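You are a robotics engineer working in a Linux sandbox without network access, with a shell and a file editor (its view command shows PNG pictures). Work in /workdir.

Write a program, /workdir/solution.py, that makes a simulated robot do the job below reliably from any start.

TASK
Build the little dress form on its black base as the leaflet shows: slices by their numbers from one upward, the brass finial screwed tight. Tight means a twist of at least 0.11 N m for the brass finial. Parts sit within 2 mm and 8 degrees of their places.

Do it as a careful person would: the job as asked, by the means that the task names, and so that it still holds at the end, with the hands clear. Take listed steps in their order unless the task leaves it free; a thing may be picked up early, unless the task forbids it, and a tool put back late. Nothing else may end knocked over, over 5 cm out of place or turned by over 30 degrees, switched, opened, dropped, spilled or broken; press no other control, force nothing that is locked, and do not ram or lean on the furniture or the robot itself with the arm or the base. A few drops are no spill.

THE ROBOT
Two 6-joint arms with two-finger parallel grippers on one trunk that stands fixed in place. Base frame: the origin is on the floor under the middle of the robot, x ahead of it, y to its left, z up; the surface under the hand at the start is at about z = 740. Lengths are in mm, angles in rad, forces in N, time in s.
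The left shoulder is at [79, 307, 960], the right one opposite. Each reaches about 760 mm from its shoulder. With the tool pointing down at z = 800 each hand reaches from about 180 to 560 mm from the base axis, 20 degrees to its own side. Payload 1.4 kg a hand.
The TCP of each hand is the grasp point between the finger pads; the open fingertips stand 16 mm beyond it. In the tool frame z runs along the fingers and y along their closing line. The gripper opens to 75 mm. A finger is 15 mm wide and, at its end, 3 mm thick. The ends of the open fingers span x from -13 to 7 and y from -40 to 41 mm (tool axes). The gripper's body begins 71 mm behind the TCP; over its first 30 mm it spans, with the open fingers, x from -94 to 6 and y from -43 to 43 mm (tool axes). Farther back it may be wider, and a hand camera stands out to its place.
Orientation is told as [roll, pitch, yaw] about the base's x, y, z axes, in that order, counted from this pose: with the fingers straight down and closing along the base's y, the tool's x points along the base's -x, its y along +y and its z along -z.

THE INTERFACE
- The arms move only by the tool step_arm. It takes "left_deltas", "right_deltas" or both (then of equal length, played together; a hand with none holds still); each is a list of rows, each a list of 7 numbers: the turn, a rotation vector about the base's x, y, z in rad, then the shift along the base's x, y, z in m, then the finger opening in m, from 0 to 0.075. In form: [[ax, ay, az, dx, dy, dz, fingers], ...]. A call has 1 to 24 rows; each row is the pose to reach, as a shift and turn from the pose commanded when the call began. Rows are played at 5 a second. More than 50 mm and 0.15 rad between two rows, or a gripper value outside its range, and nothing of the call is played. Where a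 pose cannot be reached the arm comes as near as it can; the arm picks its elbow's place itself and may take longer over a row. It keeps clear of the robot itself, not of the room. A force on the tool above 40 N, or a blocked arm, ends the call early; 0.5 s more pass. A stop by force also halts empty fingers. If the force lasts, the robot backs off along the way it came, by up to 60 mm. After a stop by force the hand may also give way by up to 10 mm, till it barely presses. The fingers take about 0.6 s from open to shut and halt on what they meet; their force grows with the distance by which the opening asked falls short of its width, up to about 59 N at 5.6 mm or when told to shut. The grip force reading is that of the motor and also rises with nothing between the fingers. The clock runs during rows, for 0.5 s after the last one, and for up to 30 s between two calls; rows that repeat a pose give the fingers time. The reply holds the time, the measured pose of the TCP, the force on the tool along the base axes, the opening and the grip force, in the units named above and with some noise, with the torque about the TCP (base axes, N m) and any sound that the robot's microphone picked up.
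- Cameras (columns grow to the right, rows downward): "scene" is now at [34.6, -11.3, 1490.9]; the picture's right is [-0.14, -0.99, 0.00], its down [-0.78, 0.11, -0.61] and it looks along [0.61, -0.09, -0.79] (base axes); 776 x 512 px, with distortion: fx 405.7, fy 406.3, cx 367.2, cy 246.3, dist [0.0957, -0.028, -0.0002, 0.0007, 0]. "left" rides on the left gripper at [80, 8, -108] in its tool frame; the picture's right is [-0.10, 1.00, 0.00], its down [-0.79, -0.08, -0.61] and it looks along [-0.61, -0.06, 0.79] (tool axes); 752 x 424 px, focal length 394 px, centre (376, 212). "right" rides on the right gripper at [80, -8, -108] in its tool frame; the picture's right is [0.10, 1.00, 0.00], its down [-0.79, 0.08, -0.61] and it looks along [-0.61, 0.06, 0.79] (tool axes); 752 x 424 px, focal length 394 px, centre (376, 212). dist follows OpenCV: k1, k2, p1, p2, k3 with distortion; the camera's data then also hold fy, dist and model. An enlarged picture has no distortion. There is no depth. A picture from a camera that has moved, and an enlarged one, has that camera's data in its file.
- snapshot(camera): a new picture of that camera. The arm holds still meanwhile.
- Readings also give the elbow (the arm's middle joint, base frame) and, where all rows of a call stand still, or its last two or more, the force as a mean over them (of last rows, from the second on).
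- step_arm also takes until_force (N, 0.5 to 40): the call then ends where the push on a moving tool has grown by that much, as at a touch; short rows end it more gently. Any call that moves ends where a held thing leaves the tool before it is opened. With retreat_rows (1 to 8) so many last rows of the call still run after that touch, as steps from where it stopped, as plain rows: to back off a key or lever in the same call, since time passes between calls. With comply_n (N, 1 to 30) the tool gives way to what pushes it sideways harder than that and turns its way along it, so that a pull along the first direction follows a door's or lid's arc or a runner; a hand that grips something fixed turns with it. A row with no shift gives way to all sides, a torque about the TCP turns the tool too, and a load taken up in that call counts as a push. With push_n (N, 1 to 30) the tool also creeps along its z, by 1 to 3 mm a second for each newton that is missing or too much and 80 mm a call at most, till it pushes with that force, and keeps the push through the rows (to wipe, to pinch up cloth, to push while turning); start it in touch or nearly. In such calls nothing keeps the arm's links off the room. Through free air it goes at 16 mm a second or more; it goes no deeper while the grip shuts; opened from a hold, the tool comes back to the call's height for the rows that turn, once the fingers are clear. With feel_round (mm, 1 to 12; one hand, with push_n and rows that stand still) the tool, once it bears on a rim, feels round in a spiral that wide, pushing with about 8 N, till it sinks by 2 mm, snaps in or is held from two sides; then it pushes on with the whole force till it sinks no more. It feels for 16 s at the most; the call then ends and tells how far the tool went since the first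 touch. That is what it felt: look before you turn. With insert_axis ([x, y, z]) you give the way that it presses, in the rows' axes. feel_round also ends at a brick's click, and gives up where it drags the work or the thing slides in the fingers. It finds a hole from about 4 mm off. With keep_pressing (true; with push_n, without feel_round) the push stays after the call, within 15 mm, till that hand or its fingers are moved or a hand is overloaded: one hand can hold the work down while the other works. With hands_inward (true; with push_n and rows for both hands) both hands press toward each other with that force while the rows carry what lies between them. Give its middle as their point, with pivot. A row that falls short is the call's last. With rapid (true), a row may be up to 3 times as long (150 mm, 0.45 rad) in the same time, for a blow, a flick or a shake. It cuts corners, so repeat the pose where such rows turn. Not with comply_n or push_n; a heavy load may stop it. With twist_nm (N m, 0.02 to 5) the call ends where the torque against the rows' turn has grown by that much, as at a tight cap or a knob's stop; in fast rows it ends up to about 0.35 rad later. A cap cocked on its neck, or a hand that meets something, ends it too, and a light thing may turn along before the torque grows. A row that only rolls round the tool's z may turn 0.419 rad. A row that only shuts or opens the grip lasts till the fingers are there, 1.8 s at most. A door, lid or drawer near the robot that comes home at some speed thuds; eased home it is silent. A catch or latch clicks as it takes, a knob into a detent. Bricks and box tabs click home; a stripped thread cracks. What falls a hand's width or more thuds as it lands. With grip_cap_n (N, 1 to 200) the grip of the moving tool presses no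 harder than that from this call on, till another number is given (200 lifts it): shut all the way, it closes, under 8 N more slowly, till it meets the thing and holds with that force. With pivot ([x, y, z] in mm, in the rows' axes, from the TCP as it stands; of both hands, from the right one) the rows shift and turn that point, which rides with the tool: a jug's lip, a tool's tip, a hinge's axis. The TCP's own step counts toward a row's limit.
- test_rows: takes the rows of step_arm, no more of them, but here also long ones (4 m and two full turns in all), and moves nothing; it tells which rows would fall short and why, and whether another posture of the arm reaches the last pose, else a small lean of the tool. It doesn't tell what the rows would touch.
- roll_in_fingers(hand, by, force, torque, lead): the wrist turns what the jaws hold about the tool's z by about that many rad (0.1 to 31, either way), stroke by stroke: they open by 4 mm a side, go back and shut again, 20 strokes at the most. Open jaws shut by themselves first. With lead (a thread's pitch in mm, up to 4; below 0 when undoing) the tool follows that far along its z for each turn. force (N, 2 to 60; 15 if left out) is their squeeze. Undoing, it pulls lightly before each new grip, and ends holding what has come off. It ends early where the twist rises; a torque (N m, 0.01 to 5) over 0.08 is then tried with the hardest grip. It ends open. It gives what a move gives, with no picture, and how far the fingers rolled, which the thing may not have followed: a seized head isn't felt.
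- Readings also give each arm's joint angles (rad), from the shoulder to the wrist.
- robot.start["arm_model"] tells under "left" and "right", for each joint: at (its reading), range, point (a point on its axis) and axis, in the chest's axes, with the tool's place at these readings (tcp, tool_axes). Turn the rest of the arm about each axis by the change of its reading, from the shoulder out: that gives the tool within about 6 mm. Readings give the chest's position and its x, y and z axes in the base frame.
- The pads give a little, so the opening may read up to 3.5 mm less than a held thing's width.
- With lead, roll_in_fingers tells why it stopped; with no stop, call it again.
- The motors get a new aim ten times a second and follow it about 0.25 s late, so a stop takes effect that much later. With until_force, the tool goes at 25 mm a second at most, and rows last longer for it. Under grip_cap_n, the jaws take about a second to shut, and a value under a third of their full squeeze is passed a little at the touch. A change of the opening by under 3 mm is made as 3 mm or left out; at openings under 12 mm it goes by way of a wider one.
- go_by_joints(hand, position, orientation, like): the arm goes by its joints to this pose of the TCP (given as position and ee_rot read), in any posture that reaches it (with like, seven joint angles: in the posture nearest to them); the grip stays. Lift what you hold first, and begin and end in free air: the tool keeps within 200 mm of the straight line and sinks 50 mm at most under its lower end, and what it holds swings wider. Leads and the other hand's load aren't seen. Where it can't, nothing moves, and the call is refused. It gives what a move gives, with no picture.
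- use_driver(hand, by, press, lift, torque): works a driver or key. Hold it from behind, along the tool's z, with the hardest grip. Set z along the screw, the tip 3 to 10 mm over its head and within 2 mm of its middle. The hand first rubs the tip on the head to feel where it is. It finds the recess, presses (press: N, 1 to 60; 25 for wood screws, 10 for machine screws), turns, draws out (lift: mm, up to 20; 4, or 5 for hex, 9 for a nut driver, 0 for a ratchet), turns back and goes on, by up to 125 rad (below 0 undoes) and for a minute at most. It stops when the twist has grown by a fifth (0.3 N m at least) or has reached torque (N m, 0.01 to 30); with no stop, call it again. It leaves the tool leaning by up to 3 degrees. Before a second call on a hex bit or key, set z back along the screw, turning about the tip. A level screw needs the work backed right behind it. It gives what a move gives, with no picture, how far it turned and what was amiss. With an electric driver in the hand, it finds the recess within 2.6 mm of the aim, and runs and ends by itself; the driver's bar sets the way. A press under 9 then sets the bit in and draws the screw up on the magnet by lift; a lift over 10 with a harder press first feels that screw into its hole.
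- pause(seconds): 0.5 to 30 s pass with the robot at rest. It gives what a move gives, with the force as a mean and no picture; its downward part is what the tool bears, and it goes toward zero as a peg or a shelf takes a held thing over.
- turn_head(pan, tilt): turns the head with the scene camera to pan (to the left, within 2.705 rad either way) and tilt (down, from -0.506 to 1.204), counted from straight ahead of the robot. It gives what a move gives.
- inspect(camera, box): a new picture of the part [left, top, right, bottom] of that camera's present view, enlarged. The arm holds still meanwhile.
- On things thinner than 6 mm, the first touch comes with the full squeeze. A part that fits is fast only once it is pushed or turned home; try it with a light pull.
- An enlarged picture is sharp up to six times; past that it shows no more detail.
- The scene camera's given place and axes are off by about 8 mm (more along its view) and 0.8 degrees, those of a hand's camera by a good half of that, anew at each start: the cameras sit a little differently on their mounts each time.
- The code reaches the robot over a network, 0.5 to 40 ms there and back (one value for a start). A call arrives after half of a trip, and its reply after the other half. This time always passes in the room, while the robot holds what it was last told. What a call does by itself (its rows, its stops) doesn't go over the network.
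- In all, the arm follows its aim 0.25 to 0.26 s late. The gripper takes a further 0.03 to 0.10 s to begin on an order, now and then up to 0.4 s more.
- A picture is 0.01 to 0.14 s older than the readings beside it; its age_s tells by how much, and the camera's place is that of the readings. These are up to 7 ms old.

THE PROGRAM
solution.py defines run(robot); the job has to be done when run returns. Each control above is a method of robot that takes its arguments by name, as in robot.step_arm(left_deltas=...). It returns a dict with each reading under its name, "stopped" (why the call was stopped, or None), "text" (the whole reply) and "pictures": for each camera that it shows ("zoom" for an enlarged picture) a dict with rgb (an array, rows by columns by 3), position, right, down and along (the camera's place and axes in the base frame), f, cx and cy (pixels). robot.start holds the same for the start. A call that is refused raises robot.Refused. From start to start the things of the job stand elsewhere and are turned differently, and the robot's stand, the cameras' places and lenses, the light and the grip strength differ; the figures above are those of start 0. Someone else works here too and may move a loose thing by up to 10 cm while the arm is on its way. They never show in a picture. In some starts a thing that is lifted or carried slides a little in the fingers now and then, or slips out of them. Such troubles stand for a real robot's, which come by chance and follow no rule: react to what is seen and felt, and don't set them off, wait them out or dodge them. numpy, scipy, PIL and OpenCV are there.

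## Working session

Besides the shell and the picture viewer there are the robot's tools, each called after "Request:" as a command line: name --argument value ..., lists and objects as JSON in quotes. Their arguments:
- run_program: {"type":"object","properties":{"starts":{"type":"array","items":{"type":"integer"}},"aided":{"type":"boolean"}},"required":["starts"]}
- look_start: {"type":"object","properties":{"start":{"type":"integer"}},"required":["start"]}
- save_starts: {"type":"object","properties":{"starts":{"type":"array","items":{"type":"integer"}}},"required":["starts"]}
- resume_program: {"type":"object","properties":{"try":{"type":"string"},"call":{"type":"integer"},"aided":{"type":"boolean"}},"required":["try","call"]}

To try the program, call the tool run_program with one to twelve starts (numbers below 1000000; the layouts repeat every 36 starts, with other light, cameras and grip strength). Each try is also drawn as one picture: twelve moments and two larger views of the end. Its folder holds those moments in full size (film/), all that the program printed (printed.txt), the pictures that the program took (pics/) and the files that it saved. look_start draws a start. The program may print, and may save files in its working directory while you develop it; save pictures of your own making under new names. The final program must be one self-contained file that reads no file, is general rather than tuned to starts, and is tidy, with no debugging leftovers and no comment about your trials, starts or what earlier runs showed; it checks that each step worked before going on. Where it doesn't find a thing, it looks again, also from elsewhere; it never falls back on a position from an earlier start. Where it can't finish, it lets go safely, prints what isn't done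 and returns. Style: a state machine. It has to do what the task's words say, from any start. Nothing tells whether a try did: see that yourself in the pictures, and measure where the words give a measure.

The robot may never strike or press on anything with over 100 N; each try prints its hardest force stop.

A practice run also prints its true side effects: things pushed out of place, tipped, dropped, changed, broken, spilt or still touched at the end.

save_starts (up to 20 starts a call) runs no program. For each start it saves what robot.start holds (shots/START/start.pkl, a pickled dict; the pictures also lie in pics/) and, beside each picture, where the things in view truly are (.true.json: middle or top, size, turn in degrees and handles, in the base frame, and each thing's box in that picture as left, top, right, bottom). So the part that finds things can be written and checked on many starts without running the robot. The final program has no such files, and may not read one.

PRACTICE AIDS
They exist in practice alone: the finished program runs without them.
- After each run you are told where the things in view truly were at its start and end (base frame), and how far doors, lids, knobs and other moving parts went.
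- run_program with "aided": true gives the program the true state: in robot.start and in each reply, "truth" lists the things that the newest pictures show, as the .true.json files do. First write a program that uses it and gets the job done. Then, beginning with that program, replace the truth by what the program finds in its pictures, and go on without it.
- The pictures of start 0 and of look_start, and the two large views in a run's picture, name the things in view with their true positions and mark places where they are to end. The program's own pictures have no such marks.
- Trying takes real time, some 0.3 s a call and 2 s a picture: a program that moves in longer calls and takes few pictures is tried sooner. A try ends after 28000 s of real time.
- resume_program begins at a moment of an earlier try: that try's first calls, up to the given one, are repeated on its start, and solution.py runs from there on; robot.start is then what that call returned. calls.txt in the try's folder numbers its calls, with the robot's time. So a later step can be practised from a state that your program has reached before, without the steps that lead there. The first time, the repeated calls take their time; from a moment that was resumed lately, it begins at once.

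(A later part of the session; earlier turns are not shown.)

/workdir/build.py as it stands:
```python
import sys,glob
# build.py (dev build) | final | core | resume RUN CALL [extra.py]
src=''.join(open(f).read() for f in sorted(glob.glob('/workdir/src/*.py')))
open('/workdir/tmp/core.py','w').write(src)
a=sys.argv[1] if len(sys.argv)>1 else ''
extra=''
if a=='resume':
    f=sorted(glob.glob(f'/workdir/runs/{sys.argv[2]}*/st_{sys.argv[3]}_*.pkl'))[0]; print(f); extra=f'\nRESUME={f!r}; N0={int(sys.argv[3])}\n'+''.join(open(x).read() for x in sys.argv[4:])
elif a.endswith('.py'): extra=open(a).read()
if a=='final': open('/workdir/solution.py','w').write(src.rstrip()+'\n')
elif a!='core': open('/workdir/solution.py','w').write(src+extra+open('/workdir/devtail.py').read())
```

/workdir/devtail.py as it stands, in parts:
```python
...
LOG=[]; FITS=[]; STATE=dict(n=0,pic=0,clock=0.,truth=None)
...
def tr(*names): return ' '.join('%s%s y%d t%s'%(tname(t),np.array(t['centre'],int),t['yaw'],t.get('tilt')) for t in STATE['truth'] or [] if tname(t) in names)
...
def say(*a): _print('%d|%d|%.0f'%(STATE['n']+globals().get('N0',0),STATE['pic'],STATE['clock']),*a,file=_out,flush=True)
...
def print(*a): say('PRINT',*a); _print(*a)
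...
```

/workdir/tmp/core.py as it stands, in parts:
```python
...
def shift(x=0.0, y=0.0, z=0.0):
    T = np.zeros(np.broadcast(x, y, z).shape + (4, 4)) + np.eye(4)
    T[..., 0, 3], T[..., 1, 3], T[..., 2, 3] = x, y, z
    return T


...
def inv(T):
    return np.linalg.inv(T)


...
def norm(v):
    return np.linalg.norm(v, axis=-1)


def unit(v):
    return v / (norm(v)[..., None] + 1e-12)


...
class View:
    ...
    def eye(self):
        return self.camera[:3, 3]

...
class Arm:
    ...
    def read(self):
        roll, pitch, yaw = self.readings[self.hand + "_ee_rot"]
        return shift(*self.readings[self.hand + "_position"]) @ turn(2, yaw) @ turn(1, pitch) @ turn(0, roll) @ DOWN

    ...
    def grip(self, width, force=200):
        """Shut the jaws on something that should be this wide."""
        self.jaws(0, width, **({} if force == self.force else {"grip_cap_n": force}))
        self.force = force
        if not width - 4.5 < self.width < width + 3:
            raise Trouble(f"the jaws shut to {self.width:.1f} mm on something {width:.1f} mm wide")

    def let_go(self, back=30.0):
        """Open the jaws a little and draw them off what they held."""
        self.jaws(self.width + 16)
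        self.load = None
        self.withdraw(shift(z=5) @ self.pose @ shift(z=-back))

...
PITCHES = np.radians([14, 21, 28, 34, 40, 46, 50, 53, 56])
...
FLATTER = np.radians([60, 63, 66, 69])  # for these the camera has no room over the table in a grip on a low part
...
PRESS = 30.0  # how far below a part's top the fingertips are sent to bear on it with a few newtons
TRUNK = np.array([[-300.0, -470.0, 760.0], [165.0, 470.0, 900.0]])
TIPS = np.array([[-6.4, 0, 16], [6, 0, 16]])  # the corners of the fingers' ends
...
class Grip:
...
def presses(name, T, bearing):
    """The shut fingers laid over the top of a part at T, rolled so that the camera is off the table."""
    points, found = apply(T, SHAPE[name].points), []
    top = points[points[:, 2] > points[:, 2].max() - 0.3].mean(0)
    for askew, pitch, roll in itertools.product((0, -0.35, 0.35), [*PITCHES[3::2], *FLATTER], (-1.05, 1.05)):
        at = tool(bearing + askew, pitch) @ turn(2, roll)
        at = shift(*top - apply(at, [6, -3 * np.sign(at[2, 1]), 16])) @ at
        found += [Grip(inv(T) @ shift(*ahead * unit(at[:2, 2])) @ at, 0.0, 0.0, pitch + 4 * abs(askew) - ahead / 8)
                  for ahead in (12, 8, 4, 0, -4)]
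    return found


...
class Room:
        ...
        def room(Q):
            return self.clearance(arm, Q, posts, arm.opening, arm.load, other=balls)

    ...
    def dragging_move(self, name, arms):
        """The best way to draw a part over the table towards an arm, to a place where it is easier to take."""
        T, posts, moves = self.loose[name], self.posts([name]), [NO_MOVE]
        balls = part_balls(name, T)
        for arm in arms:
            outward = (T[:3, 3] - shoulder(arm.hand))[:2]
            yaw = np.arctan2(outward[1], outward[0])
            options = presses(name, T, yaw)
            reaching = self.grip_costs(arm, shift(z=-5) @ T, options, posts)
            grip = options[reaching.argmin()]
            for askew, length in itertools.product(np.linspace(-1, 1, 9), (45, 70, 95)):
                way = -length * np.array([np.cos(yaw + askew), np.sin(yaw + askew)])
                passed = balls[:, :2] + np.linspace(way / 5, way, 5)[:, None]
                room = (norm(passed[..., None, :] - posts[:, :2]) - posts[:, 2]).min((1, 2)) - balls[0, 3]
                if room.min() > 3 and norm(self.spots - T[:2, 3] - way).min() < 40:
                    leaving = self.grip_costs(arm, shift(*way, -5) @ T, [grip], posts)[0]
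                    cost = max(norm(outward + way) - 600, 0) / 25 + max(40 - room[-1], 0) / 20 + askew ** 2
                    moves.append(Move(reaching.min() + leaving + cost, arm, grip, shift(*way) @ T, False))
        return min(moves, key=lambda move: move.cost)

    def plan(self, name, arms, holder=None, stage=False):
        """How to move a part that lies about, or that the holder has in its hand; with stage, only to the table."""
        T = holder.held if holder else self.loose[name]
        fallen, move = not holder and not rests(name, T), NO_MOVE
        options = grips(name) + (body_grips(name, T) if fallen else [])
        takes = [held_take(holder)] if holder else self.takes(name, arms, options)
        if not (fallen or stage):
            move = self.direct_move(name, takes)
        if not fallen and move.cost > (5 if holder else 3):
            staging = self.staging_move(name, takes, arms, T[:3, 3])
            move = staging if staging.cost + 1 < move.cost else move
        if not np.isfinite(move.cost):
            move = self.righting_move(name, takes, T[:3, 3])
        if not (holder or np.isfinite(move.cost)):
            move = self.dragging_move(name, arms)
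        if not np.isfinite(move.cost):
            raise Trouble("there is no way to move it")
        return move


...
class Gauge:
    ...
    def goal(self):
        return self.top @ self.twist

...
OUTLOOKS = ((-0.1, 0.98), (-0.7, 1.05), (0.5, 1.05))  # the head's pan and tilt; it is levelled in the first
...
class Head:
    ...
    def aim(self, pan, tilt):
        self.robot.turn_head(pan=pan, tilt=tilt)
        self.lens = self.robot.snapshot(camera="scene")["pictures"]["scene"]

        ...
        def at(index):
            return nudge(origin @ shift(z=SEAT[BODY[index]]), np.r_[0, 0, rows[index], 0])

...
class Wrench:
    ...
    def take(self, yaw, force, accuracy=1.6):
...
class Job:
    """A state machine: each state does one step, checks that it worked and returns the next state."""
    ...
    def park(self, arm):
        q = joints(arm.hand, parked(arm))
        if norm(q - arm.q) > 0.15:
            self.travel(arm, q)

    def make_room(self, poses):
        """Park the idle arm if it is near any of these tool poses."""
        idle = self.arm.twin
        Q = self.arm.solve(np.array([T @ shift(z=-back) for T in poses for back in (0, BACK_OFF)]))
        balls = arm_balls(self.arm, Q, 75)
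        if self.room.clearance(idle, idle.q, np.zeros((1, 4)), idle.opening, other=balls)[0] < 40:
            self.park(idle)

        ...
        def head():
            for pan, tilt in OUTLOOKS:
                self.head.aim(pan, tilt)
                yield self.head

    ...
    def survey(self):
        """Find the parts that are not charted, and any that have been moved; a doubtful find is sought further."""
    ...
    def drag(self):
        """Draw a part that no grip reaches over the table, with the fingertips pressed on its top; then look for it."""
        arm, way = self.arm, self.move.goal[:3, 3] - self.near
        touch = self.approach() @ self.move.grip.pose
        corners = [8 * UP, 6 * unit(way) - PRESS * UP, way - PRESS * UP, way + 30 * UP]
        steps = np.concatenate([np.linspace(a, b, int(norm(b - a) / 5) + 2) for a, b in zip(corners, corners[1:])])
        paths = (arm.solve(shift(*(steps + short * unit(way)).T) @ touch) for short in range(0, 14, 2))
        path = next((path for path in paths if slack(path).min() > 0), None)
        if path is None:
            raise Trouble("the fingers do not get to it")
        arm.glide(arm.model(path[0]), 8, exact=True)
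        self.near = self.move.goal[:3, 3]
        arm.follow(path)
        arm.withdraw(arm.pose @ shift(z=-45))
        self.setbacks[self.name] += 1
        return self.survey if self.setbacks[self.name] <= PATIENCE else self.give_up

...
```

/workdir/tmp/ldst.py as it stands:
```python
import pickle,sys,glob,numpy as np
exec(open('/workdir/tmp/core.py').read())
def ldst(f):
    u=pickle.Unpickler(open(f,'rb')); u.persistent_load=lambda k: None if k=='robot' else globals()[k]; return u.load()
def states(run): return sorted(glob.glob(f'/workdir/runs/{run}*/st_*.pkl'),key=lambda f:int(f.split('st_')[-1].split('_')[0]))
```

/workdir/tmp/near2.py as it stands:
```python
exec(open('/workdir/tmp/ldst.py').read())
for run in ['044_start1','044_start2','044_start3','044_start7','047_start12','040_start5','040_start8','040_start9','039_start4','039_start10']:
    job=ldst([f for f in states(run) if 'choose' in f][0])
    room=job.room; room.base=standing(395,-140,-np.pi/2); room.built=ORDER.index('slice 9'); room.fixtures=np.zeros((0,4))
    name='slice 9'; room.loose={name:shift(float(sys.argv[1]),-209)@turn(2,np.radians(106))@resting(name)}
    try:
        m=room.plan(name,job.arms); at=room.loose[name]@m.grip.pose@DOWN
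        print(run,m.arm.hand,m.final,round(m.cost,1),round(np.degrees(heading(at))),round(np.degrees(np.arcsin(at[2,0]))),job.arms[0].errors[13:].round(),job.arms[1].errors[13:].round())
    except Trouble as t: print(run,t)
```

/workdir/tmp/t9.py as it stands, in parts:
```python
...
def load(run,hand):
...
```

```bash
cd /workdir; python3 - <<'EOF'
p='src/e_plan.py'; s=open(p).read()
s=s.replace("[165.0, 470.0, 900.0]","[162.0, 470.0, 900.0]")
s=s.replace("""    for askew, pitch, roll in itertools.product((0, -0.35, 0.35), [*PITCHES[3::2], *FLATTER], (-1.05, 1.05)):
""","""    for askew, pitch, roll in itertools.product(0.35 * np.arange(-7, 8), [*PITCHES[3::2], *FLATTER], (-1.05, 1.05)):
""")
s=s.replace("""        found += [Grip(inv(T) @ shift(*ahead * unit(at[:2, 2])) @ at, 0.0, 0.0, pitch + 4 * abs(askew) - ahead / 8)
                  for ahead in (12, 8, 4, 0, -4)]
""","""        cost = pitch + min(4 * abs(askew), 1.4)
        found += [Grip(inv(T) @ shift(*ahead * unit(at[:2, 2])) @ at, 0.0, 0.0, cost - ahead / 8)
                  for ahead in (12, 8, 4, 0, -4)]
""")
s=s.replace('''"""The best way to draw a part over the table towards an arm, to a place where it is easier to take."""''',
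 '''"""The best way to slide a part over the table to a place that is well within reach and clear of the trunk."""''')
s=s.replace("itertools.product(np.linspace(-1, 1, 9), (45, 70, 95))","itertools.product(0.25 * np.arange(-12, 13), (45, 70, 95))")
s=s.replace("""                    cost = max(norm(outward + way) - 600, 0) / 25 + max(40 - room[-1], 0) / 20 + askew ** 2
""","""                    off = max(norm(outward + way) - 600, TRUNK[1, 0] + 110 - T[0, 3] - way[0], 0)
                    cost = off / 25 + max(40 - room[-1], 0) / 20 + min(askew ** 2, 1)
""")
s=s.replace("""        if not (holder or np.isfinite(move.cost)):
            move = self.dragging_move(name, arms)
""","""        awkward = min(costs.min() for _, _, costs in takes) > 6 and any(failed[0] == name for failed in self.failed)
        if not (holder or np.isfinite(move.cost)) or awkward and not fallen:
            move = min(move, self.dragging_move(name, arms), key=lambda move: move.cost)
""")
open(p,'w').write(s)
p='src/i_job.py'; s=open(p).read()
s=s.replace('"""Draw a part that no grip reaches over the table, with the fingertips pressed on its top; then look for it."""','"""Slide a part that is hard to take over the table, with the fingertips pressed on its top; then seek it."""')
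open(p,'w').write(s)
EOF
python3 build.py core; awk 'length>120' tmp/core.py; python3 tmp/near2.py 203 | cut -c1-40; python3 tmp/near2.py 193 | cut -c1-40;  OMP_NUM_THREADS=1 OPENBLAS_NUM_THREADS=1 python3 tmp/dead2.py 0 160 190 230 | grep -v stage; OMP_NUM_THREADS=1 OPENBLAS_NUM_THREADS=1 python3 tmp/dead.py 0 300; cat exp/drag.py
```

```text
044_start1 right False 22.2 -74 -18 [-3.
044_start2 left False 10.8 -74 14 [-0.  
044_start3 right False 21.9 -74 -18 [-5.
044_start7 right False 16.4 -74 -8 [-10.
047_start12 left False 7.1 -74 14 [-11. 
040_start5 there is no way to move it
040_start8 right False 3.0 64 21 [ 7. -9
040_start9 right False 3.0 106 34 [-24. 
039_start4 right False 3.1 64 21 [  3. -
039_start10 left False 6.6 -74 14 [-1. -
044_start1 there is no way to move it
044_start2 there is no way to move it
044_start3 there is no way to move it
044_start7 right False 25.1 -74 -18 [-10
047_start12 left False 8.1 -144 40 [-11.
040_start5 there is no way to move it
040_start8 right False 10.8 64 23 [ 7. -
040_start9 right False 7.0 106 34 [-24. 
039_start4 right False 4.3 64 23 [  3. -
039_start10 right False 3.1 66 21 [-1. -
044_start1 neck [191. 326.] -32 NONE 0 1.5 0 0
040_start5 slice 6 [ 190. -295.] 132 NONE 0 1.2 25 0
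040_start8 neck [ 199. -450.] -104 drag 2.9 1.2 26 21
040_start9 foot [ 203. -394.] 116 direct 15.1 1.5 27 -8
044_start3 disc [193. 391.] -105 NONE 0 3.1 32 0
040_start8 slice 4 [206. 410.] 145 drag 2.0 1.1 36 16
040_start8 slice 6 [193. 134.] -81 drag 3.1 1.6 46 26
039_start4 hem [193. -26.] 136 drag 2.4 1.4 48 16
044_start3 finial [202.   2.] -92 NONE 0 1.7 52 0
044_start3 finial [197. 195.] 45 NONE 0 1.8 72 0
044_start7 slice 9 [192. 134.] 111 drag 2.0 1.4 83 16
039_start4 slice 3 [ 204. -229.] 16 drag 2.0 1.5 98 16
040_start8 slice 6 [ 192. -392.] 167 drag 3.7 1.2 106 23
039_start4 foot [ 204. -270.] 27 drag 4.1 1.4 108 16
044_start7 foot [ 192. -291.] 66 direct 20.9 1.3 123 -8
040_start8 finial [ 193. -399.] 134 drag 3.4 1.8 136 23
040_start8 disc [205. -78.] 122 drag 4.2 4.7 146 16
040_start8 finial [ 190. -419.] 26 drag 4.4 1.1 156 23
Counter({'direct': 184, 'stage': 92, 'drag': 24}) 5.9
044_start3 finial [639.  43.] 634 drag -1.0 1.8 52
040_start9 disc [ 664. -553.] 655 drag -0.3 5.1 287

TODO=['slice 4','disc','slice 7','hem','stem','finial','neck','slice 6']
_name0=Job.name
Job.name=property(lambda s: TODO[0] if s.calibrated and TODO else _name0.fget(s))
def _choose(s):
    if not TODO: return None
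    s.head.aim(*OUTLOOKS[0]); say('before',tr(s.name))
    if s.name not in s.room.loose: TODO.pop(0); return s.choose
    s.move=s.room.dragging_move(s.name,s.arms)
    if not s.move.arm: say('none'); TODO.pop(0); return s.choose
    s.arm,s.near=s.move.arm,s.room.loose[s.name][:3,3]
    s.make_room([T@s.move.grip.pose for T in (s.room.loose[s.name],s.move.goal)])
    return s.drag
def _survey(s,old=Job.survey):
    if not s.calibrated: return old(s)

    s.arm.look()
    try: old(s)
    except Trouble as e: say(e)
    say('after',tr(s.name),s.room.loose.get(s.name,np.eye(4))[:3,3]); TODO.pop(0); s.near=None
    return s.choose
Job.choose=_choose; Job.survey=_survey
```

```bash
cd /workdir; sed -i "s/room.fixtures=np.zeros((0,4))/room.fixtures=np.zeros((0,4)); room.spots=np.mgrid[240:600:30,-520:400:30].reshape(2,-1).T*1.0/" tmp/near2.py; for x in 203 193 188; do python3 tmp/near2.py $x | cut -c1-40 | tr '\n' '|'; echo; done
cat > exp/push.py <<'EOF'

def run(robot):
    job=Job(robot); room=job.room
    state=job.begin
    while state!=job.choose: state=state()
    nearest=sorted(room.loose,key=lambda n:room.loose[n][0,3])[:5]
    for name in nearest:
        Job.name=property(lambda s,name=name:name)
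        try:
            job.head.aim(*OUTLOOKS[0]); say('before',tr(name))
            job.move=room.dragging_move(name,job.arms)
            if not job.move.arm: say('none for',name); continue
            job.arm,job.near=job.move.arm,room.loose[name][:3,3]
            job.make_room([T @ job.move.grip.pose for T in (room.loose[name], job.move.goal)])
            say('way',job.move.goal[:3,3]-job.near); n=len(LOG)
            job.drag(); say('force',[np.round(l['r'][job.arm.hand+'_wrist_force']) for l in LOG[n:] if job.arm.hand+'_wrist_force' in l['r']][-4:]); job.survey(); say('after',tr(name),room.loose.get(name,np.eye(4))[:2,3])
        except Trouble as t:
            say('TROUBLE',name,t); job.arm.let_go(50); job.park(job.arm)
    for arm in job.arms: job.park(arm)
EOF
python3 build.py exp/push.py
```

```text
044_start1 right False 22.2 -74 -18 [-3.|044_start2 left False 10.8 -74 14 [-0.  |044_start3 right False 21.9 -74 -18 [-5.|044_start7 right False 16.8 -74 -8 [-10.|047_start12 left False 7.1 -74 14 [-11. |040_start5 right False 3.1 64 21 [ 7. -3|040_start8 right False 3.0 64 21 [ 7. -9|040_start9 right False 3.0 106 34 [-24. |039_start4 right False 3.1 64 21 [  3. -|039_start10 left False 6.6 -74 14 [-1. -|
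044_start1 right False 3.2 66 21 [-3.  6|044_start2 right False 3.2 66 21 [-0.  4|044_start3 right False 3.3 66 21 [-5.  5|044_start7 right False 25.6 -74 -18 [-10|047_start12 left False 8.6 -144 40 [-11.|040_start5 right False 4.5 64 23 [ 7. -3|040_start8 right False 4.5 64 23 [ 7. -9|040_start9 right False 7.0 106 34 [-24. |039_start4 right False 4.3 64 23 [  3. -|039_start10 right False 3.1 66 21 [-1. -|
044_start1 right False 3.3 67 21 [-3.  6|044_start2 right False 3.5 67 21 [-0.  4|044_start3 right False 3.4 67 21 [-5.  5|044_start7 right False 4.0 67 21 [-10.  |047_start12 right False 3.1 67 21 [-11. |040_start5 right False 5.1 65 23 [ 7. -3|040_start8 right False 5.0 65 23 [ 7. -9|040_start9 right False 16.8 -74 -8 [-24.|039_start4 right False 4.8 65 23 [  3. -|039_start10 right False 4.7 65 23 [-1. -|
```

Request:
run_program --starts '[30,66,4,7]' --aided true

```text
start 30: the program ran to its end; ended at 240 s after 124 calls; force stops 0; side effects: none; picture: runs/055_start30/film.png
truly, at the start (base frame, mm): bun foot middle [279.0, 193.0, 754.0], turned 91.0 degrees; turned stem middle [274.0, -315.0, 762.0], turned -150.0 degrees; hem plate middle [559.0, -83.0, 751.0], turned -38.0 degrees; form slice middle [361.0, -406.0, 753.0], turned -97.0 degrees; form slice middle [279.0, 47.0, 753.0], turned 129.0 degrees; form slice middle [254.0, -421.0, 753.0], turned -94.0 degrees; form slice middle [543.0, 197.0, 753.0], turned 131.0 degrees; form slice middle [399.0, -275.0, 753.0], turned 33.0 degrees; form slice middle [438.0, 182.0, 753.0], turned 1.0 degrees; form slice middle [546.0, -285.0, 753.0], turned -165.0 degrees; form slice middle [510.0, 49.0, 753.0], turned -14.0 degrees; form slice middle [213.0, -209.0, 753.0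], turned 106.0 degrees; shoulder piece middle [265.0, 287.0, 753.0], turned -78.0 degrees; form neck middle [555.0, -499.0, 757.0], turned -28.0 degrees; neck disc middle [467.0, 283.0, 744.0], turned 115.0 degrees; brass finial middle [434.0, -507.0, 750.0], turned 44.0 degrees
truly, at the end (base frame, mm): bun foot middle [278.0, 156.0, 754.0], turned 91.0 degrees; turned stem middle [274.0, -315.0, 762.0], turned -153.0 degrees; hem plate middle [559.0, -83.0, 751.0], turned -38.0 degrees; form slice middle [361.0, -406.0, 753.0], turned -97.0 degrees; form slice middle [279.0, 47.0, 753.0], turned 129.0 degrees; form slice middle [271.0, -476.0, 753.0], turned -88.0 degrees; form slice middle [543.0, 197.0, 753.0], turned 131.0 degrees; form slice middle [399.0, -275.0, 753.0], turned 33.0 degrees; form slice middle [438.0, 182.0, 753.0], turned 1.0 degrees; form slice middle [546.0, -285.0, 753.0], turned -165.0 degrees; form slice middle [510.0, 49.0, 753.0], turned -14.0 degrees; form slice middle [285.0, -214.0, 754.0], turned 87.0 degrees; shoulder piece middle [361.0, 287.0, 754.0], turned -72.0 degrees; form neck middle [555.0, -499.0, 757.0], turned -28.0 degrees; neck disc middle [467.0, 283.0, 744.0], turned 115.0 degrees; brass finial middle [434.0, -507.0, 750.0], turned 44.0 degrees

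start 66: the program ran to its end; ended at 222 s after 119 calls; force stops 0; side effects: none; picture: runs/055_start66/film.png
truly, at the start (base frame, mm): bun foot middle [279.0, 193.0, 754.0], turned 91.0 degrees; turned stem middle [274.0, -315.0, 762.0], turned -150.0 degrees; hem plate middle [559.0, -83.0, 751.0], turned -38.0 degrees; form slice middle [361.0, -406.0, 753.0], turned -97.0 degrees; form slice middle [279.0, 47.0, 753.0], turned 129.0 degrees; form slice middle [254.0, -421.0, 753.0], turned -94.0 degrees; form slice middle [543.0, 197.0, 753.0], turned 131.0 degrees; form slice middle [399.0, -275.0, 753.0], turned 33.0 degrees; form slice middle [438.0, 182.0, 753.0], turned 1.0 degrees; form slice middle [546.0, -285.0, 753.0], turned -165.0 degrees; form slice middle [510.0, 49.0, 753.0], turned -14.0 degrees; form slice middle [213.0, -209.0, 753.0], turned 106.0 degrees; shoulder piece middle [265.0, 287.0, 753.0], turned -78.0 degrees; form neck middle [555.0, -499.0, 757.0], turned -28.0 degrees; neck disc middle [467.0, 283.0, 744.0], turned 115.0 degrees; brass finial middle [434.0, -507.0, 750.0], turned 44.0 degrees
truly, at the end (base frame, mm): bun foot middle [279.0, 193.0, 754.0], turned 91.0 degrees; turned stem middle [268.0, -297.0, 762.0], turned -138.0 degrees; hem plate middle [559.0, -83.0, 751.0], turned -38.0 degrees; form slice middle [361.0, -406.0, 753.0], turned -97.0 degrees; form slice middle [292.0, -12.0, 753.0], turned 128.0 degrees; form slice middle [251.0, -436.0, 753.0], turned -95.0 degrees; form slice middle [543.0, 197.0, 753.0], turned 131.0 degrees; form slice middle [399.0, -275.0, 753.0], turned 33.0 degrees; form slice middle [438.0, 182.0, 753.0], turned 1.0 degrees; form slice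 middle [546.0, -285.0, 753.0], turned -165.0 degrees; form slice middle [510.0, 49.0, 753.0], turned -14.0 degrees; form slice middle [289.0, -208.0, 754.0], turned 100.0 degrees; shoulder piece middle [353.0, 253.0, 754.0], turned -85.0 degrees; form neck middle [555.0, -499.0, 757.0], turned -28.0 degrees; neck disc middle [467.0, 283.0, 744.0], turned 115.0 degrees; brass finial middle [434.0, -507.0, 750.0], turned 44.0 degrees

start 4: the program ran to its end; ended at 248 s after 126 calls; force stops 0; side effects: none; picture: runs/055_start4/film.png
truly, at the start (base frame, mm): bun foot middle [283.0, 442.0, 754.0], turned 6.0 degrees; turned stem middle [254.0, 210.0, 762.0], turned -136.0 degrees; hem plate middle [564.0, 74.0, 751.0], turned 41.0 degrees; form slice middle [462.0, -134.0, 753.0], turned 65.0 degrees; form slice middle [252.0, 304.0, 753.0], turned -167.0 degrees; form slice middle [280.0, -201.0, 753.0], turned -14.0 degrees; form slice middle [610.0, 280.0, 753.0], turned -169.0 degrees; form slice middle [343.0, -4.0, 753.0], turned -80.0 degrees; form slice middle [458.0, 481.0, 753.0], turned -62.0 degrees; form slice middle [628.0, -68.0, 753.0], turned 131.0 degrees; form slice middle [365.0, 302.0, 753.0], turned 49.0 degrees; form slice middle [245.0, 94.0, 753.0], turned -120.0 degrees; shoulder piece middle [358.0, 590.0, 753.0], turned -98.0 degrees; form neck middle [487.0, -248.0, 757.0], turned -37.0 degrees; neck disc middle [490.0, 301.0, 744.0], turned 88.0 degrees; brass finial middle [377.0, -217.0, 750.0], turned -169.0 degrees
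truly, at the end (base frame, mm): bun foot middle [310.0, 461.0, 754.0], turned 10.0 degrees; turned stem middle [256.0, 173.0, 762.0], turned -133.0 degrees; hem plate middle [564.0, 74.0, 751.0], turned 41.0 degrees; form slice middle [462.0, -134.0, 753.0], turned 65.0 degrees; form slice middle [263.0, 336.0, 753.0], turned -170.0 degrees; form slice middle [270.0, -164.0, 753.0], turned -17.0 degrees; form slice middle [610.0, 280.0, 753.0], turned -169.0 degrees; form slice middle [343.0, -4.0, 753.0], turned -80.0 degrees; form slice middle [458.0, 481.0, 753.0], turned -62.0 degrees; form slice middle [628.0, -68.0, 753.0], turned 131.0 degrees; form slice middle [365.0, 302.0, 753.0], turned 49.0 degrees; form slice middle [255.0, 58.0, 754.0], turned -119.0 degrees; shoulder piece middle [358.0, 590.0, 753.0], turned -98.0 degrees; form neck middle [487.0, -248.0, 757.0], turned -37.0 degrees; neck disc middle [490.0, 301.0, 744.0], turned 88.0 degrees; brass finial middle [377.0, -217.0, 750.0], turned -169.0 degrees

start 7: the program ran to its end; ended at 225 s after 121 calls; force stops 0; side effects: none; picture: runs/055_start7/film.png
truly, at the start (base frame, mm): bun foot middle [305.0, 188.0, 754.0], turned 4.0 degrees; turned stem middle [457.0, -360.0, 762.0], turned -98.0 degrees; hem plate middle [516.0, -184.0, 751.0], turned 100.0 degrees; form slice middle [354.0, -450.0, 753.0], turned -136.0 degrees; form slice middle [263.0, -41.0, 753.0], turned -9.0 degrees; form slice middle [264.0, -339.0, 753.0], turned -177.0 degrees; form slice middle [599.0, 151.0, 753.0], turned 169.0 degrees; form slice middle [391.0, -204.0, 753.0], turned 178.0 degrees; form slice middle [497.0, 180.0, 753.0], turned -88.0 degrees; form slice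 middle [506.0, 37.0, 753.0], turned -130.0 degrees; form slice middle [263.0, -177.0, 753.0], turned 48.0 degrees; shoulder piece middle [268.0, 343.0, 753.0], turned 119.0 degrees; form neck middle [234.0, -479.0, 757.0], turned -168.0 degrees; neck disc middle [412.0, 123.0, 744.0], turned 177.0 degrees; brass finial middle [522.0, -481.0, 750.0], turned 165.0 degrees; form base middle [395.0, -90.0, 755.0], turned -90.0 degrees
truly, at the end (base frame, mm): bun foot middle [305.0, 188.0, 754.0], turned 4.0 degrees; turned stem middle [457.0, -360.0, 762.0], turned -98.0 degrees; hem plate middle [516.0, -184.0, 751.0], turned 100.0 degrees; form slice middle [354.0, -450.0, 753.0], turned -136.0 degrees; form slice middle [280.0, 12.0, 753.0], turned -15.0 degrees; form slice middle [281.0, -340.0, 753.0], turned -175.0 degrees; form slice middle [599.0, 151.0, 753.0], turned 169.0 degrees; form slice middle [391.0, -204.0, 753.0], turned 178.0 degrees; form slice middle [497.0, 180.0, 753.0], turned -88.0 degrees; form slice middle [583.0, -338.0, 753.0], turned 156.0 degrees; form slice middle [506.0, 37.0, 753.0], turned -130.0 degrees; form slice middle [275.0, -213.0, 754.0], turned 48.0 degrees; shoulder piece middle [269.0, 343.0, 754.0], turned 119.0 degrees; form neck middle [242.0, -478.0, 757.0], turned -167.0 degrees; neck disc middle [412.0, 123.0, 744.0], turned 177.0 degrees; brass finial middle [522.0, -481.0, 750.0], turned 165.0 degrees
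```

```bash
cd /workdir; python3 build.py final; for s in 30 66 4 7; do echo "#### $s"; grep -v "search\|find_fingers\|-- survey\|sight" runs/055_start$s/dev.txt | cut -c1-190 | sed -n 3,80p ; done
```

```text
#### 30
45|30|88 before slice 9[ 213 -209  753] y106 t0
45|30|88 way [69.9 -3.9  0. ]
45|30|88 == drag slice 9 right [-37.  34.] False 2.1 tilt 0 [ 273. -209.]
54|32|110 force [array([-1., -0., -0.]), array([-8.,  2.,  8.]), array([-1.,  1., -4.]), array([ 1.,  1., -4.])]
60|35|119 after slice 9[ 285 -214  754] y87 t0 [ 275.4 -209.6]
62|36|122 before slice 3[ 254 -421  753] y-94 t0
62|36|122 way [ 33.8 -88.8   0. ]
62|36|122 == drag slice 3 right [ 6. 34.] False 2.2 tilt 0 [ 279. -506.]
70|38|141 force [array([ 1.,  1., -0.]), array([-6.,  6.,  9.]), array([-1., -1., -4.]), array([-1., -1., -3.])]
75|41|146 after slice 3[ 271 -476  753] y-88 t0 [ 262.6 -472.3]
77|42|149 before shoulder[265 287 753] y-78 t0
77|42|149 way [ 93.4 -17.1   0. ]
77|42|149 == drag shoulder left [-0. 34.] False 2.6 tilt 0 [347. 275.]
86|44|172 force [array([-2.,  1.,  1.]), array([-8.,  2.,  4.]), array([-0.,  2., -5.]), array([-8., -0.,  1.])]
92|47|180 after shoulder[361 287 754] y-72 t0 [349.6 292.3]
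94|48|183 before stem[ 274 -315  762] y-150 t0
94|48|183 way [  5.6 -44.6   0. ]
94|48|183 == drag stem right [111.  34.] False 2.2 tilt 0 [ 273. -356.]
102|50|201 force [array([ 1., -0., -0.]), array([-1.,  0., -4.]), array([-0.,  1., -4.]), array([-0., -2., -4.])]
107|53|207 after stem[ 274 -315  762] y-153 t0 [ 266.9 -311. ]
109|54|210 before foot[279 193 754] y91 t0
109|54|210 way [  4.6 -44.8   0. ]
109|54|210 == drag foot right [-68.  34.] False 1.6 tilt 0 [274. 154.]
118|56|231 force [array([-1., -3.,  0.]), array([ 2.,  4., -4.]), array([-2.,  0., -5.]), array([ 5.,  7., -2.])]
124|59|240 after foot[278 156 754] y91 t0 [268.6 161.1]
124|59|240 real 254 cpu 64
#### 66
45|30|84 before slice 9[ 213 -209  753] y106 t0
45|30|84 way [69.9 -3.2  0. ]
45|30|84 == drag slice 9 right [-35.  34.] False 2.6 tilt 0 [ 259. -216.]
54|32|106 force [array([-1.,  0., -0.]), array([-7.,  2.,  8.]), array([-1.,  0., -4.]), array([ 0.,  1., -4.])]
60|35|116 after slice 9[ 289 -208  754] y100 t0 [ 265.9 -212.8]
62|36|118 before slice 3[ 254 -421  753] y-94 t0
62|36|118 way [ 48.6 -81.7   0. ]
62|36|118 == drag slice 3 right [23. 34.] False 2.7 tilt 0 [ 276. -507.]
70|38|136 force [array([-0.,  0., -0.]), array([-5.,  3.,  3.]), array([ 1., -0., -5.]), array([-0., -1., -4.])]
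75|41|141 after slice 3[ 251 -436  753] y-95 t0 [ 224.4 -440.4]
77|42|143 before shoulder[265 287 753] y-78 t0
77|42|143 way [ 92.6 -21.2   0. ]
77|42|143 == drag shoulder left [-2. 34.] False 2.6 tilt 0 [341. 263.]
82|44|154 TROUBLE shoulder the shoulder is not where it was last seen
88|45|165 before stem[ 274 -315  762] y-150 t0
88|45|165 way [45.   1.8  0. ]
88|45|165 == drag stem right [110.  34.] False 2.5 tilt 0 [ 296. -318.]
96|47|183 force [array([-1., -1.,  0.]), array([-1., -1., -5.]), array([-0.,  2., -4.]), array([ 0., -0., -4.])]
101|50|189 after stem[ 268 -297  762] y-138 t0 [ 244.9 -301.8]
103|51|192 before slice 2[279  47 753] y129 t0
103|51|192 way [ 15.3 -68.3   0. ]
103|51|192 == drag slice 2 right [-93.  34.] False 1.5 tilt 0 [277. -23.]
112|53|213 force [array([ 1., -1.,  0.]), array([3., 6., 2.]), array([-1.,  1., -4.]), array([-1.,  1., -4.])]
119|57|221 after slice 2[292 -12 753] y128 t0 [274.3 -14.5]
119|57|221 real 239 cpu 59
#### 4
45|29|87 before slice 9[245  94 753] y-120 t0
45|29|87 way [ 13.2 -43.    0. ]
45|29|87 == drag slice 9 right [160.  34.] False 2.0 tilt 0 [261.  43.]
54|31|111 force [array([ 1.,  1., -0.]), array([ 1.,  2., -4.]), array([-0.,  2., -5.]), array([ 4.,  6., -2.])]
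60|34|122 after slice 9[255  58 754] y-119 t0 [257.4  49.6]
62|35|125 before slice 2[252 304 753] y-167 t0
62|35|125 way [19.  40.8  0. ]
62|35|125 == drag slice 2 left [112.  34.] False 2.4 tilt 0 [272. 339.]
71|37|145 force [array([ 0.,  1., -1.]), array([ 0., -2., -4.]), array([ 0., -1., -5.]), array([ 1., -1., -4.])]
77|40|153 after slice 2[263 336 753] y-170 t0 [264.2 331.2]
79|41|156 before stem[254 210 762] y-136 t0
79|41|156 way [  5.8 -44.6   0. ]
79|41|156 == drag stem right [-180.   34.] False 1.7 tilt 0 [261. 158.]
88|43|179 force [array([-4., -6., -2.]), array([-0.,  2., -4.]), array([-0.,  0., -5.]), array([ 5.,  8., -0.])]
94|46|189 after stem[256 173 762] y-133 t0 [256.7 165.2]
96|47|194 before slice 3[ 280 -201  753] y-14 t0
96|47|194 way [-7.  44.5  0. ]
96|47|194 == drag slice 3 left [-28.  34.] False 1.0 tilt 0 [ 272. -166.]
105|49|214 force [array([ 4., -4.,  0.]), array([ 0., -2., -5.]), array([-0., -0., -4.]), array([ 6., -9., -1.])]
111|52|223 after slice 3[ 270 -164  753] y-17 t0 [ 268.3 -173.6]
113|53|226 before foot[283 442 754] y6 t0
113|53|226 way [34.9 28.3  0. ]
113|53|226 == drag foot left [-10.  34.] False 2.0 tilt 0 [321. 464.]
121|55|242 force [array([-1., -1., -0.]), array([-1.,  1., -3.]), array([-0.,  0., -5.]), array([ 1., -0., -4.])]
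126|58|248 after foot[310 461 754] y10 t0 [312.5 454. ]
126|58|248 real 257 cpu 68
#### 7
45|30|89 before neck[ 234 -479  757] y-168 t0
45|30|89 way [ 41.1 -18.3   0. ]
45|30|89 == drag neck right [-82.  34.] False 2.7 tilt 0 [ 273. -499.]
53|32|105 force [array([-1., -0.,  0.]), array([-2., -0., -5.]), array([-2.,  0., -5.]), array([-1.,  0., -4.])]
58|35|110 after neck[ 242 -478  757] y-167 t0 [ 240.1 -478.8]
60|36|113 before slice 9[ 263 -177  753] y48 t0
60|36|113 way [ 10.3 -43.8   0. ]
60|36|113 == drag slice 9 right [-20.  34.] False 2.0 tilt 0 [ 270. -221.]
68|38|131 force [array([0., 0., 1.]), array([ 1.,  2., -4.]), array([-1.,  1., -5.]), array([ 0.,  2., -5.])]
73|41|137 after slice 9[ 275 -213  754] y48 t0 [ 272.3 -212.5]
75|42|140 before slice 2[263 -41 753] y-9 t0
75|42|140 way [15.3 68.3  0. ]
75|42|140 == drag slice 2 left [-66.  34.] False 1.5 tilt 0 [277.  25.]
84|44|161 force [array([-0., -0.,  0.]), array([ 4., -7.,  3.]), array([-1., -1., -4.]), array([-2.,  0., -4.])]
90|47|169 after slice 2[280  12 753] y-15 t0 [277.6   9.2]
92|48|172 before slice 3[ 264 -339  753] y-177 t0
92|48|172 way [45. -2.  0.]
92|48|172 == drag slice 3 right [130.  34.] False 2.0 tilt 0 [ 307. -340.]
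100|50|190 force [array([-3., -0.,  0.]), array([ 0.,  1., -4.]), array([-0.,  0., -5.]), array([ 0., -2., -4.])]
105|53|196 after slice 3[ 281 -340  753] y-175 t0 [ 279.1 -338.9]
107|54|198 before shoulder[268 343 753] y119 t0
107|54|198 way [  6.1 -44.6   0. ]
107|54|198 == drag shoulder left [-163.   34.] False 2.0 tilt 0 [274. 299.]
116|56|218 force [array([-0., -0., -1.]), array([-2.,  1., -4.]), array([-1.,  1., -5.]), array([-0., -2., -4.])]
121|59|225 after shoulder[269 343 754] y119 t0 [268.2 343.5]
121|59|225 real 250 cpu 64
```

```bash
cd /workdir; awk -F'|' '$1>=75 && $1<=88' runs/055_start66/dev.txt | cut -c1-160; python3 - <<'EOF'
import pickle,numpy as np
LOG,F=pickle.load(open('/workdir/runs/055_start66/log.pkl','rb'))
for l in LOG[75:88]:
    r=l['r']; t=[x for x in r.get('truth') or [] if x['name']=='shoulder piece']
    print(l['n'],l['name'],r.get('left_position'),r.get('right_position'),t and t[0]['centre'])
EOF
cp solution.py tmp/final_v6.py; grep -c "say(" solution.py
```

```text
75|41|141  search head s3:79[ 224. -440.]
75|41|141 after slice 3[ 251 -436  753] y-95 t0 [ 224.4 -440.4]
77|42|143 before shoulder[265 287 753] y-78 t0
77|42|143 way [ 92.6 -21.2   0. ]
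77|42|143 == drag shoulder left [-2. 34.] False 2.6 tilt 0 [341. 263.]
80|43|152  sight 87 l shoulder [ 0.5  1.3 -0.9] [-9.5 -3.1  2.8]
82|44|154  x sight 2 4
82|44|154 TROUBLE shoulder the shoulder is not where it was last seen
88|45|165 before stem[ 274 -315  762] y-150 t0
88|45|165 way [45.   1.8  0. ]
88|45|165 == drag stem right [110.  34.] False 2.5 tilt 0 [ 296. -318.]
76 turn_head [197.7, 520.6, 979.1] [197.7, -519.9, 978.3] [265.0, 287.0, 753.0]
77 snapshot None None [265.0, 287.0, 753.0]
78 step_arm [296.6, 372.9, 872.6] [197.5, -519.4, 978.4] [265.0, 287.0, 753.0]
79 step_arm [298.9, 311.2, 842.4] [197.4, -519.2, 978.3] [265.0, 287.0, 753.0]
80 inspect None None [265.0, 287.0, 753.0]
81 step_arm [265.6, 290.2, 802.1] [197.3, -519.2, 978.3] [341.0, 257.0, 754.0]
82 inspect None None [345.0, 256.0, 754.0]
83 step_arm [267.0, 289.7, 799.6] [197.3, -519.1, 978.3] [353.0, 253.0, 754.0]
84 step_arm [294.0, 306.3, 844.6] [197.3, -519.0, 978.3] [353.0, 253.0, 754.0]
85 step_arm [232.2, 480.1, 950.3] [197.1, -518.8, 978.1] [353.0, 253.0, 754.0]
86 step_arm [198.1, 516.8, 981.5] [197.0, -518.7, 978.1] [353.0, 253.0, 754.0]
87 turn_head [198.1, 516.9, 981.7] [197.0, -518.6, 978.1] [353.0, 253.0, 754.0]
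88 snapshot None None [353.0, 253.0, 754.0]
0
```

```bash
cd /workdir; cmp solution.py tmp/final_v6.py && python3 -c "import ast;ast.parse(open('solution.py').read())"
```

```text
(no output)
```

Request:
run_program --starts '[102,31,32,33]'

```text
start 102: the program ran to its end; ended at 1135 s after 1261 calls; force stops 0; side effects: none; picture: runs/056_start102/film.png
truly, at the start (base frame, mm): bun foot middle [279.0, 193.0, 754.0], turned 91.0 degrees; turned stem middle [274.0, -315.0, 762.0], turned -150.0 degrees; hem plate middle [559.0, -83.0, 751.0], turned -38.0 degrees; form slice middle [361.0, -406.0, 753.0], turned -97.0 degrees; form slice middle [279.0, 47.0, 753.0], turned 129.0 degrees; form slice middle [254.0, -421.0, 753.0], turned -94.0 degrees; form slice middle [543.0, 197.0, 753.0], turned 131.0 degrees; form slice middle [399.0, -275.0, 753.0], turned 33.0 degrees; form slice middle [438.0, 182.0, 753.0], turned 1.0 degrees; form slice middle [546.0, -285.0, 753.0], turned -165.0 degrees; form slice middle [510.0, 49.0, 753.0], turned -14.0 degrees; form slice middle [213.0, -209.0, 753.0], turned 106.0 degrees; shoulder piece middle [265.0, 287.0, 753.0], turned -78.0 degrees; form neck middle [555.0, -499.0, 757.0], turned -28.0 degrees; neck disc middle [467.0, 283.0, 744.0], turned 115.0 degrees; brass finial middle [434.0, -507.0, 750.0], turned 44.0 degrees
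truly, at the end (base frame, mm): bun foot middle [396.0, 17.0, 754.0], turned 150.0 degrees; turned stem middle [274.0, -315.0, 762.0], turned -150.0 degrees; hem plate middle [559.0, -83.0, 751.0], turned -38.0 degrees; form slice middle [361.0, -406.0, 753.0], turned -97.0 degrees; form slice middle [279.0, 47.0, 753.0], turned 129.0 degrees; form slice middle [254.0, -421.0, 753.0], turned -94.0 degrees; form slice middle [543.0, 197.0, 753.0], turned 131.0 degrees; form slice middle [399.0, -275.0, 753.0], turned 33.0 degrees; form slice middle [438.0, 182.0, 753.0], turned 1.0 degrees; form slice middle [546.0, -285.0, 753.0], turned -165.0 degrees; form slice middle [510.0, 49.0, 753.0], turned -14.0 degrees; form slice middle [213.0, -209.0, 753.0], turned 106.0 degrees; shoulder piece middle [265.0, 287.0, 753.0], turned -78.0 degrees; form neck middle [555.0, -499.0, 757.0], turned -28.0 degrees; neck disc middle [467.0, 283.0, 744.0], turned 115.0 degrees; brass finial middle [434.0, -507.0, 750.0], turned 44.0 degrees
foot: it does not go onto the peg
foot: it does not go onto the peg
foot: it does not go onto the peg
foot: it does not go onto the peg
foot: it does not go onto the peg
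foot: it does not go onto the peg
foot: it does not go onto the peg
foot: it does not go onto the peg
foot: it does not go onto the peg
foot: it does not go onto the peg
foot: it does not go onto the peg
Not done, for they are not put on: foot, stem, hem, slice 1, slice 2, slice 3, slice 4, slice 5, slice 6, slice 7, slice 8, slice 9, shoulder, neck, disc, finial

start 31: the program ran to its end; ended at 1885 s after 1275 calls; force stops 0; side effects: none; picture: runs/056_start31/film.png
truly, at the start (base frame, mm): bun foot middle [580.0, 223.0, 754.0], turned 175.0 degrees; turned stem middle [646.0, -233.0, 762.0], turned -66.0 degrees; hem plate middle [651.0, -38.0, 751.0], turned 20.0 degrees; form slice middle [519.0, -372.0, 753.0], turned 169.0 degrees; form slice middle [389.0, 23.0, 753.0], turned 68.0 degrees; form slice middle [393.0, -473.0, 753.0], turned 141.0 degrees; form slice middle [666.0, 91.0, 753.0], turned -82.0 degrees; form slice middle [521.0, -282.0, 753.0], turned -175.0 degrees; form slice middle [553.0, 77.0, 753.0], turned 87.0 degrees; form slice middle [654.0, -440.0, 753.0], turned 114.0 degrees; form slice middle [491.0, -17.0, 753.0], turned -177.0 degrees; form slice middle [348.0, -330.0, 753.0], turned 5.0 degrees; shoulder piece middle [399.0, 330.0, 753.0], turned 61.0 degrees; form neck middle [566.0, -509.0, 757.0], turned -11.0 degrees; neck disc middle [397.0, 204.0, 744.0], turned -9.0 degrees; brass finial middle [625.0, -557.0, 750.0], turned 35.0 degrees
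truly, at the end (base frame, mm): bun foot middle [495.0, -140.0, 773.0], turned -91.0 degrees; turned stem middle [495.0, -140.0, 799.0], turned -91.0 degrees; hem plate middle [494.0, -140.0, 822.0], turned -91.0 degrees; form slice middle [496.0, -140.0, 838.0], turned -90.0 degrees; form slice middle [497.0, -140.0, 856.0], turned -89.0 degrees; form slice middle [497.0, -140.0, 874.0], turned -89.0 degrees; form slice middle [496.0, -140.0, 892.0], turned -90.0 degrees; form slice middle [494.0, -140.0, 910.0], turned -89.0 degrees; form slice middle [493.0, -140.0, 928.0], turned -88.0 degrees; form slice middle [491.0, -140.0, 946.0], turned -87.0 degrees; form slice middle [491.0, -141.0, 964.0], turned -87.0 degrees; form slice middle [493.0, -140.0, 982.0], turned -90.0 degrees; shoulder piece middle [497.0, -140.0, 1000.0], turned -89.0 degrees; form neck middle [495.0, -141.0, 1021.0], turned -89.0 degrees; neck disc middle [495.0, -141.0, 1027.0], turned -14.0 degrees; brass finial middle [495.0, -141.0, 1045.0], turned 113.0 degrees
Built, with the finial tight; the parts are within 1.0 mm and 3 degrees of their places.

start 32: the program ran to its end; ended at 1782 s after 1212 calls; force stops 0; side effects: none; picture: runs/056_start32/film.png
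truly, at the start (base frame, mm): bun foot middle [648.0, 339.0, 754.0], turned -103.0 degrees; turned stem middle [596.0, -159.0, 762.0], turned 83.0 degrees; hem plate middle [663.0, 73.0, 751.0], turned 22.0 degrees; form slice middle [474.0, -326.0, 753.0], turned -94.0 degrees; form slice middle [344.0, -89.0, 753.0], turned 89.0 degrees; form slice middle [377.0, -315.0, 753.0], turned -100.0 degrees; form slice middle [552.0, 112.0, 753.0], turned -80.0 degrees; form slice middle [482.0, -172.0, 753.0], turned -75.0 degrees; form slice middle [602.0, 212.0, 753.0], turned -115.0 degrees; form slice middle [615.0, -364.0, 753.0], turned 158.0 degrees; form slice middle [433.0, 99.0, 753.0], turned -34.0 degrees; form slice middle [368.0, -208.0, 753.0], turned 155.0 degrees; shoulder piece middle [397.0, 292.0, 753.0], turned 118.0 degrees; form neck middle [374.0, -428.0, 757.0], turned -53.0 degrees; neck disc middle [425.0, 184.0, 744.0], turned -128.0 degrees; brass finial middle [453.0, -403.0, 750.0], turned -126.0 degrees
truly, at the end (base frame, mm): bun foot middle [495.0, -40.0, 773.0], turned -91.0 degrees; turned stem middle [495.0, -41.0, 799.0], turned -91.0 degrees; hem plate middle [494.0, -41.0, 822.0], turned -91.0 degrees; form slice middle [496.0, -41.0, 838.0], turned -91.0 degrees; form slice middle [496.0, -41.0, 856.0], turned -90.0 degrees; form slice middle [496.0, -41.0, 874.0], turned -91.0 degrees; form slice middle [496.0, -40.0, 892.0], turned -91.0 degrees; form slice middle [494.0, -40.0, 910.0], turned -92.0 degrees; form slice middle [494.0, -40.0, 928.0], turned -91.0 degrees; form slice middle [491.0, -40.0, 946.0], turned -91.0 degrees; form slice middle [491.0, -40.0, 964.0], turned -91.0 degrees; form slice middle [493.0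, -41.0, 982.0], turned -91.0 degrees; shoulder piece middle [496.0, -41.0, 1000.0], turned -91.0 degrees; form neck middle [495.0, -41.0, 1021.0], turned -91.0 degrees; neck disc middle [495.0, -41.0, 1027.0], turned -86.0 degrees; brass finial middle [495.0, -41.0, 1045.0], turned 139.0 degrees
slice 1: the slice 1 is not where it was last seen
finial: the form does not stand square
Built, with the finial tight; the parts are within 1.4 mm and 2 degrees of their places.

start 33: the program ran to its end; ended at 2451 s after 1614 calls; force stops 0; side effects: none; picture: runs/056_start33/film.png
truly, at the start (base frame, mm): bun foot middle [322.0, -134.0, 754.0], turned -141.0 degrees; turned stem middle [482.0, -243.0, 762.0], turned -96.0 degrees; hem plate middle [599.0, -91.0, 751.0], turned -61.0 degrees; form slice middle [398.0, -380.0, 753.0], turned -91.0 degrees; form slice middle [308.0, 56.0, 753.0], turned 177.0 degrees; form slice middle [318.0, -455.0, 753.0], turned -102.0 degrees; form slice middle [549.0, 216.0, 753.0], turned 165.0 degrees; form slice middle [404.0, -259.0, 753.0], turned 59.0 degrees; form slice middle [406.0, 133.0, 753.0], turned 123.0 degrees; form slice middle [588.0, -428.0, 753.0], turned -94.0 degrees; form slice middle [435.0, 18.0, 753.0], turned -97.0 degrees; form slice middle [308.0, -259.0, 753.0], turned -66.0 degrees; shoulder piece middle [385.0, 255.0, 753.0], turned -111.0 degrees; form neck middle [506.0, -355.0, 757.0], turned 16.0 degrees; neck disc middle [321.0, -42.0, 744.0], turned -39.0 degrees; brass finial middle [353.0, -549.0, 750.0], turned -131.0 degrees
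truly, at the end (base frame, mm): bun foot middle [445.0, -140.0, 773.0], turned -90.0 degrees; turned stem middle [445.0, -140.0, 799.0], turned -90.0 degrees; hem plate middle [444.0, -140.0, 822.0], turned -89.0 degrees; form slice middle [446.0, -140.0, 838.0], turned -89.0 degrees; form slice middle [447.0, -140.0, 856.0], turned -87.0 degrees; form slice middle [447.0, -140.0, 874.0], turned -85.0 degrees; form slice middle [446.0, -140.0, 892.0], turned -88.0 degrees; form slice middle [444.0, -140.0, 910.0], turned -87.0 degrees; form slice middle [444.0, -140.0, 928.0], turned -86.0 degrees; form slice middle [441.0, -141.0, 946.0], turned -85.0 degrees; form slice middle [441.0, -140.0, 964.0], turned -86.0 degrees; form slice middle [443.0, -140.0, 982.0], turned -86.0 degrees; shoulder piece middle [447.0, -140.0, 1000.0], turned -86.0 degrees; form neck middle [445.0, -140.0, 1021.0], turned -86.0 degrees; neck disc middle [445.0, -140.0, 1027.0], turned -43.0 degrees; brass finial middle [445.0, -140.0, 1045.0], turned 125.0 degrees
finial: the form does not stand square
Built, with the finial tight; the parts are within 0.6 mm and 6 degrees of their places.
```

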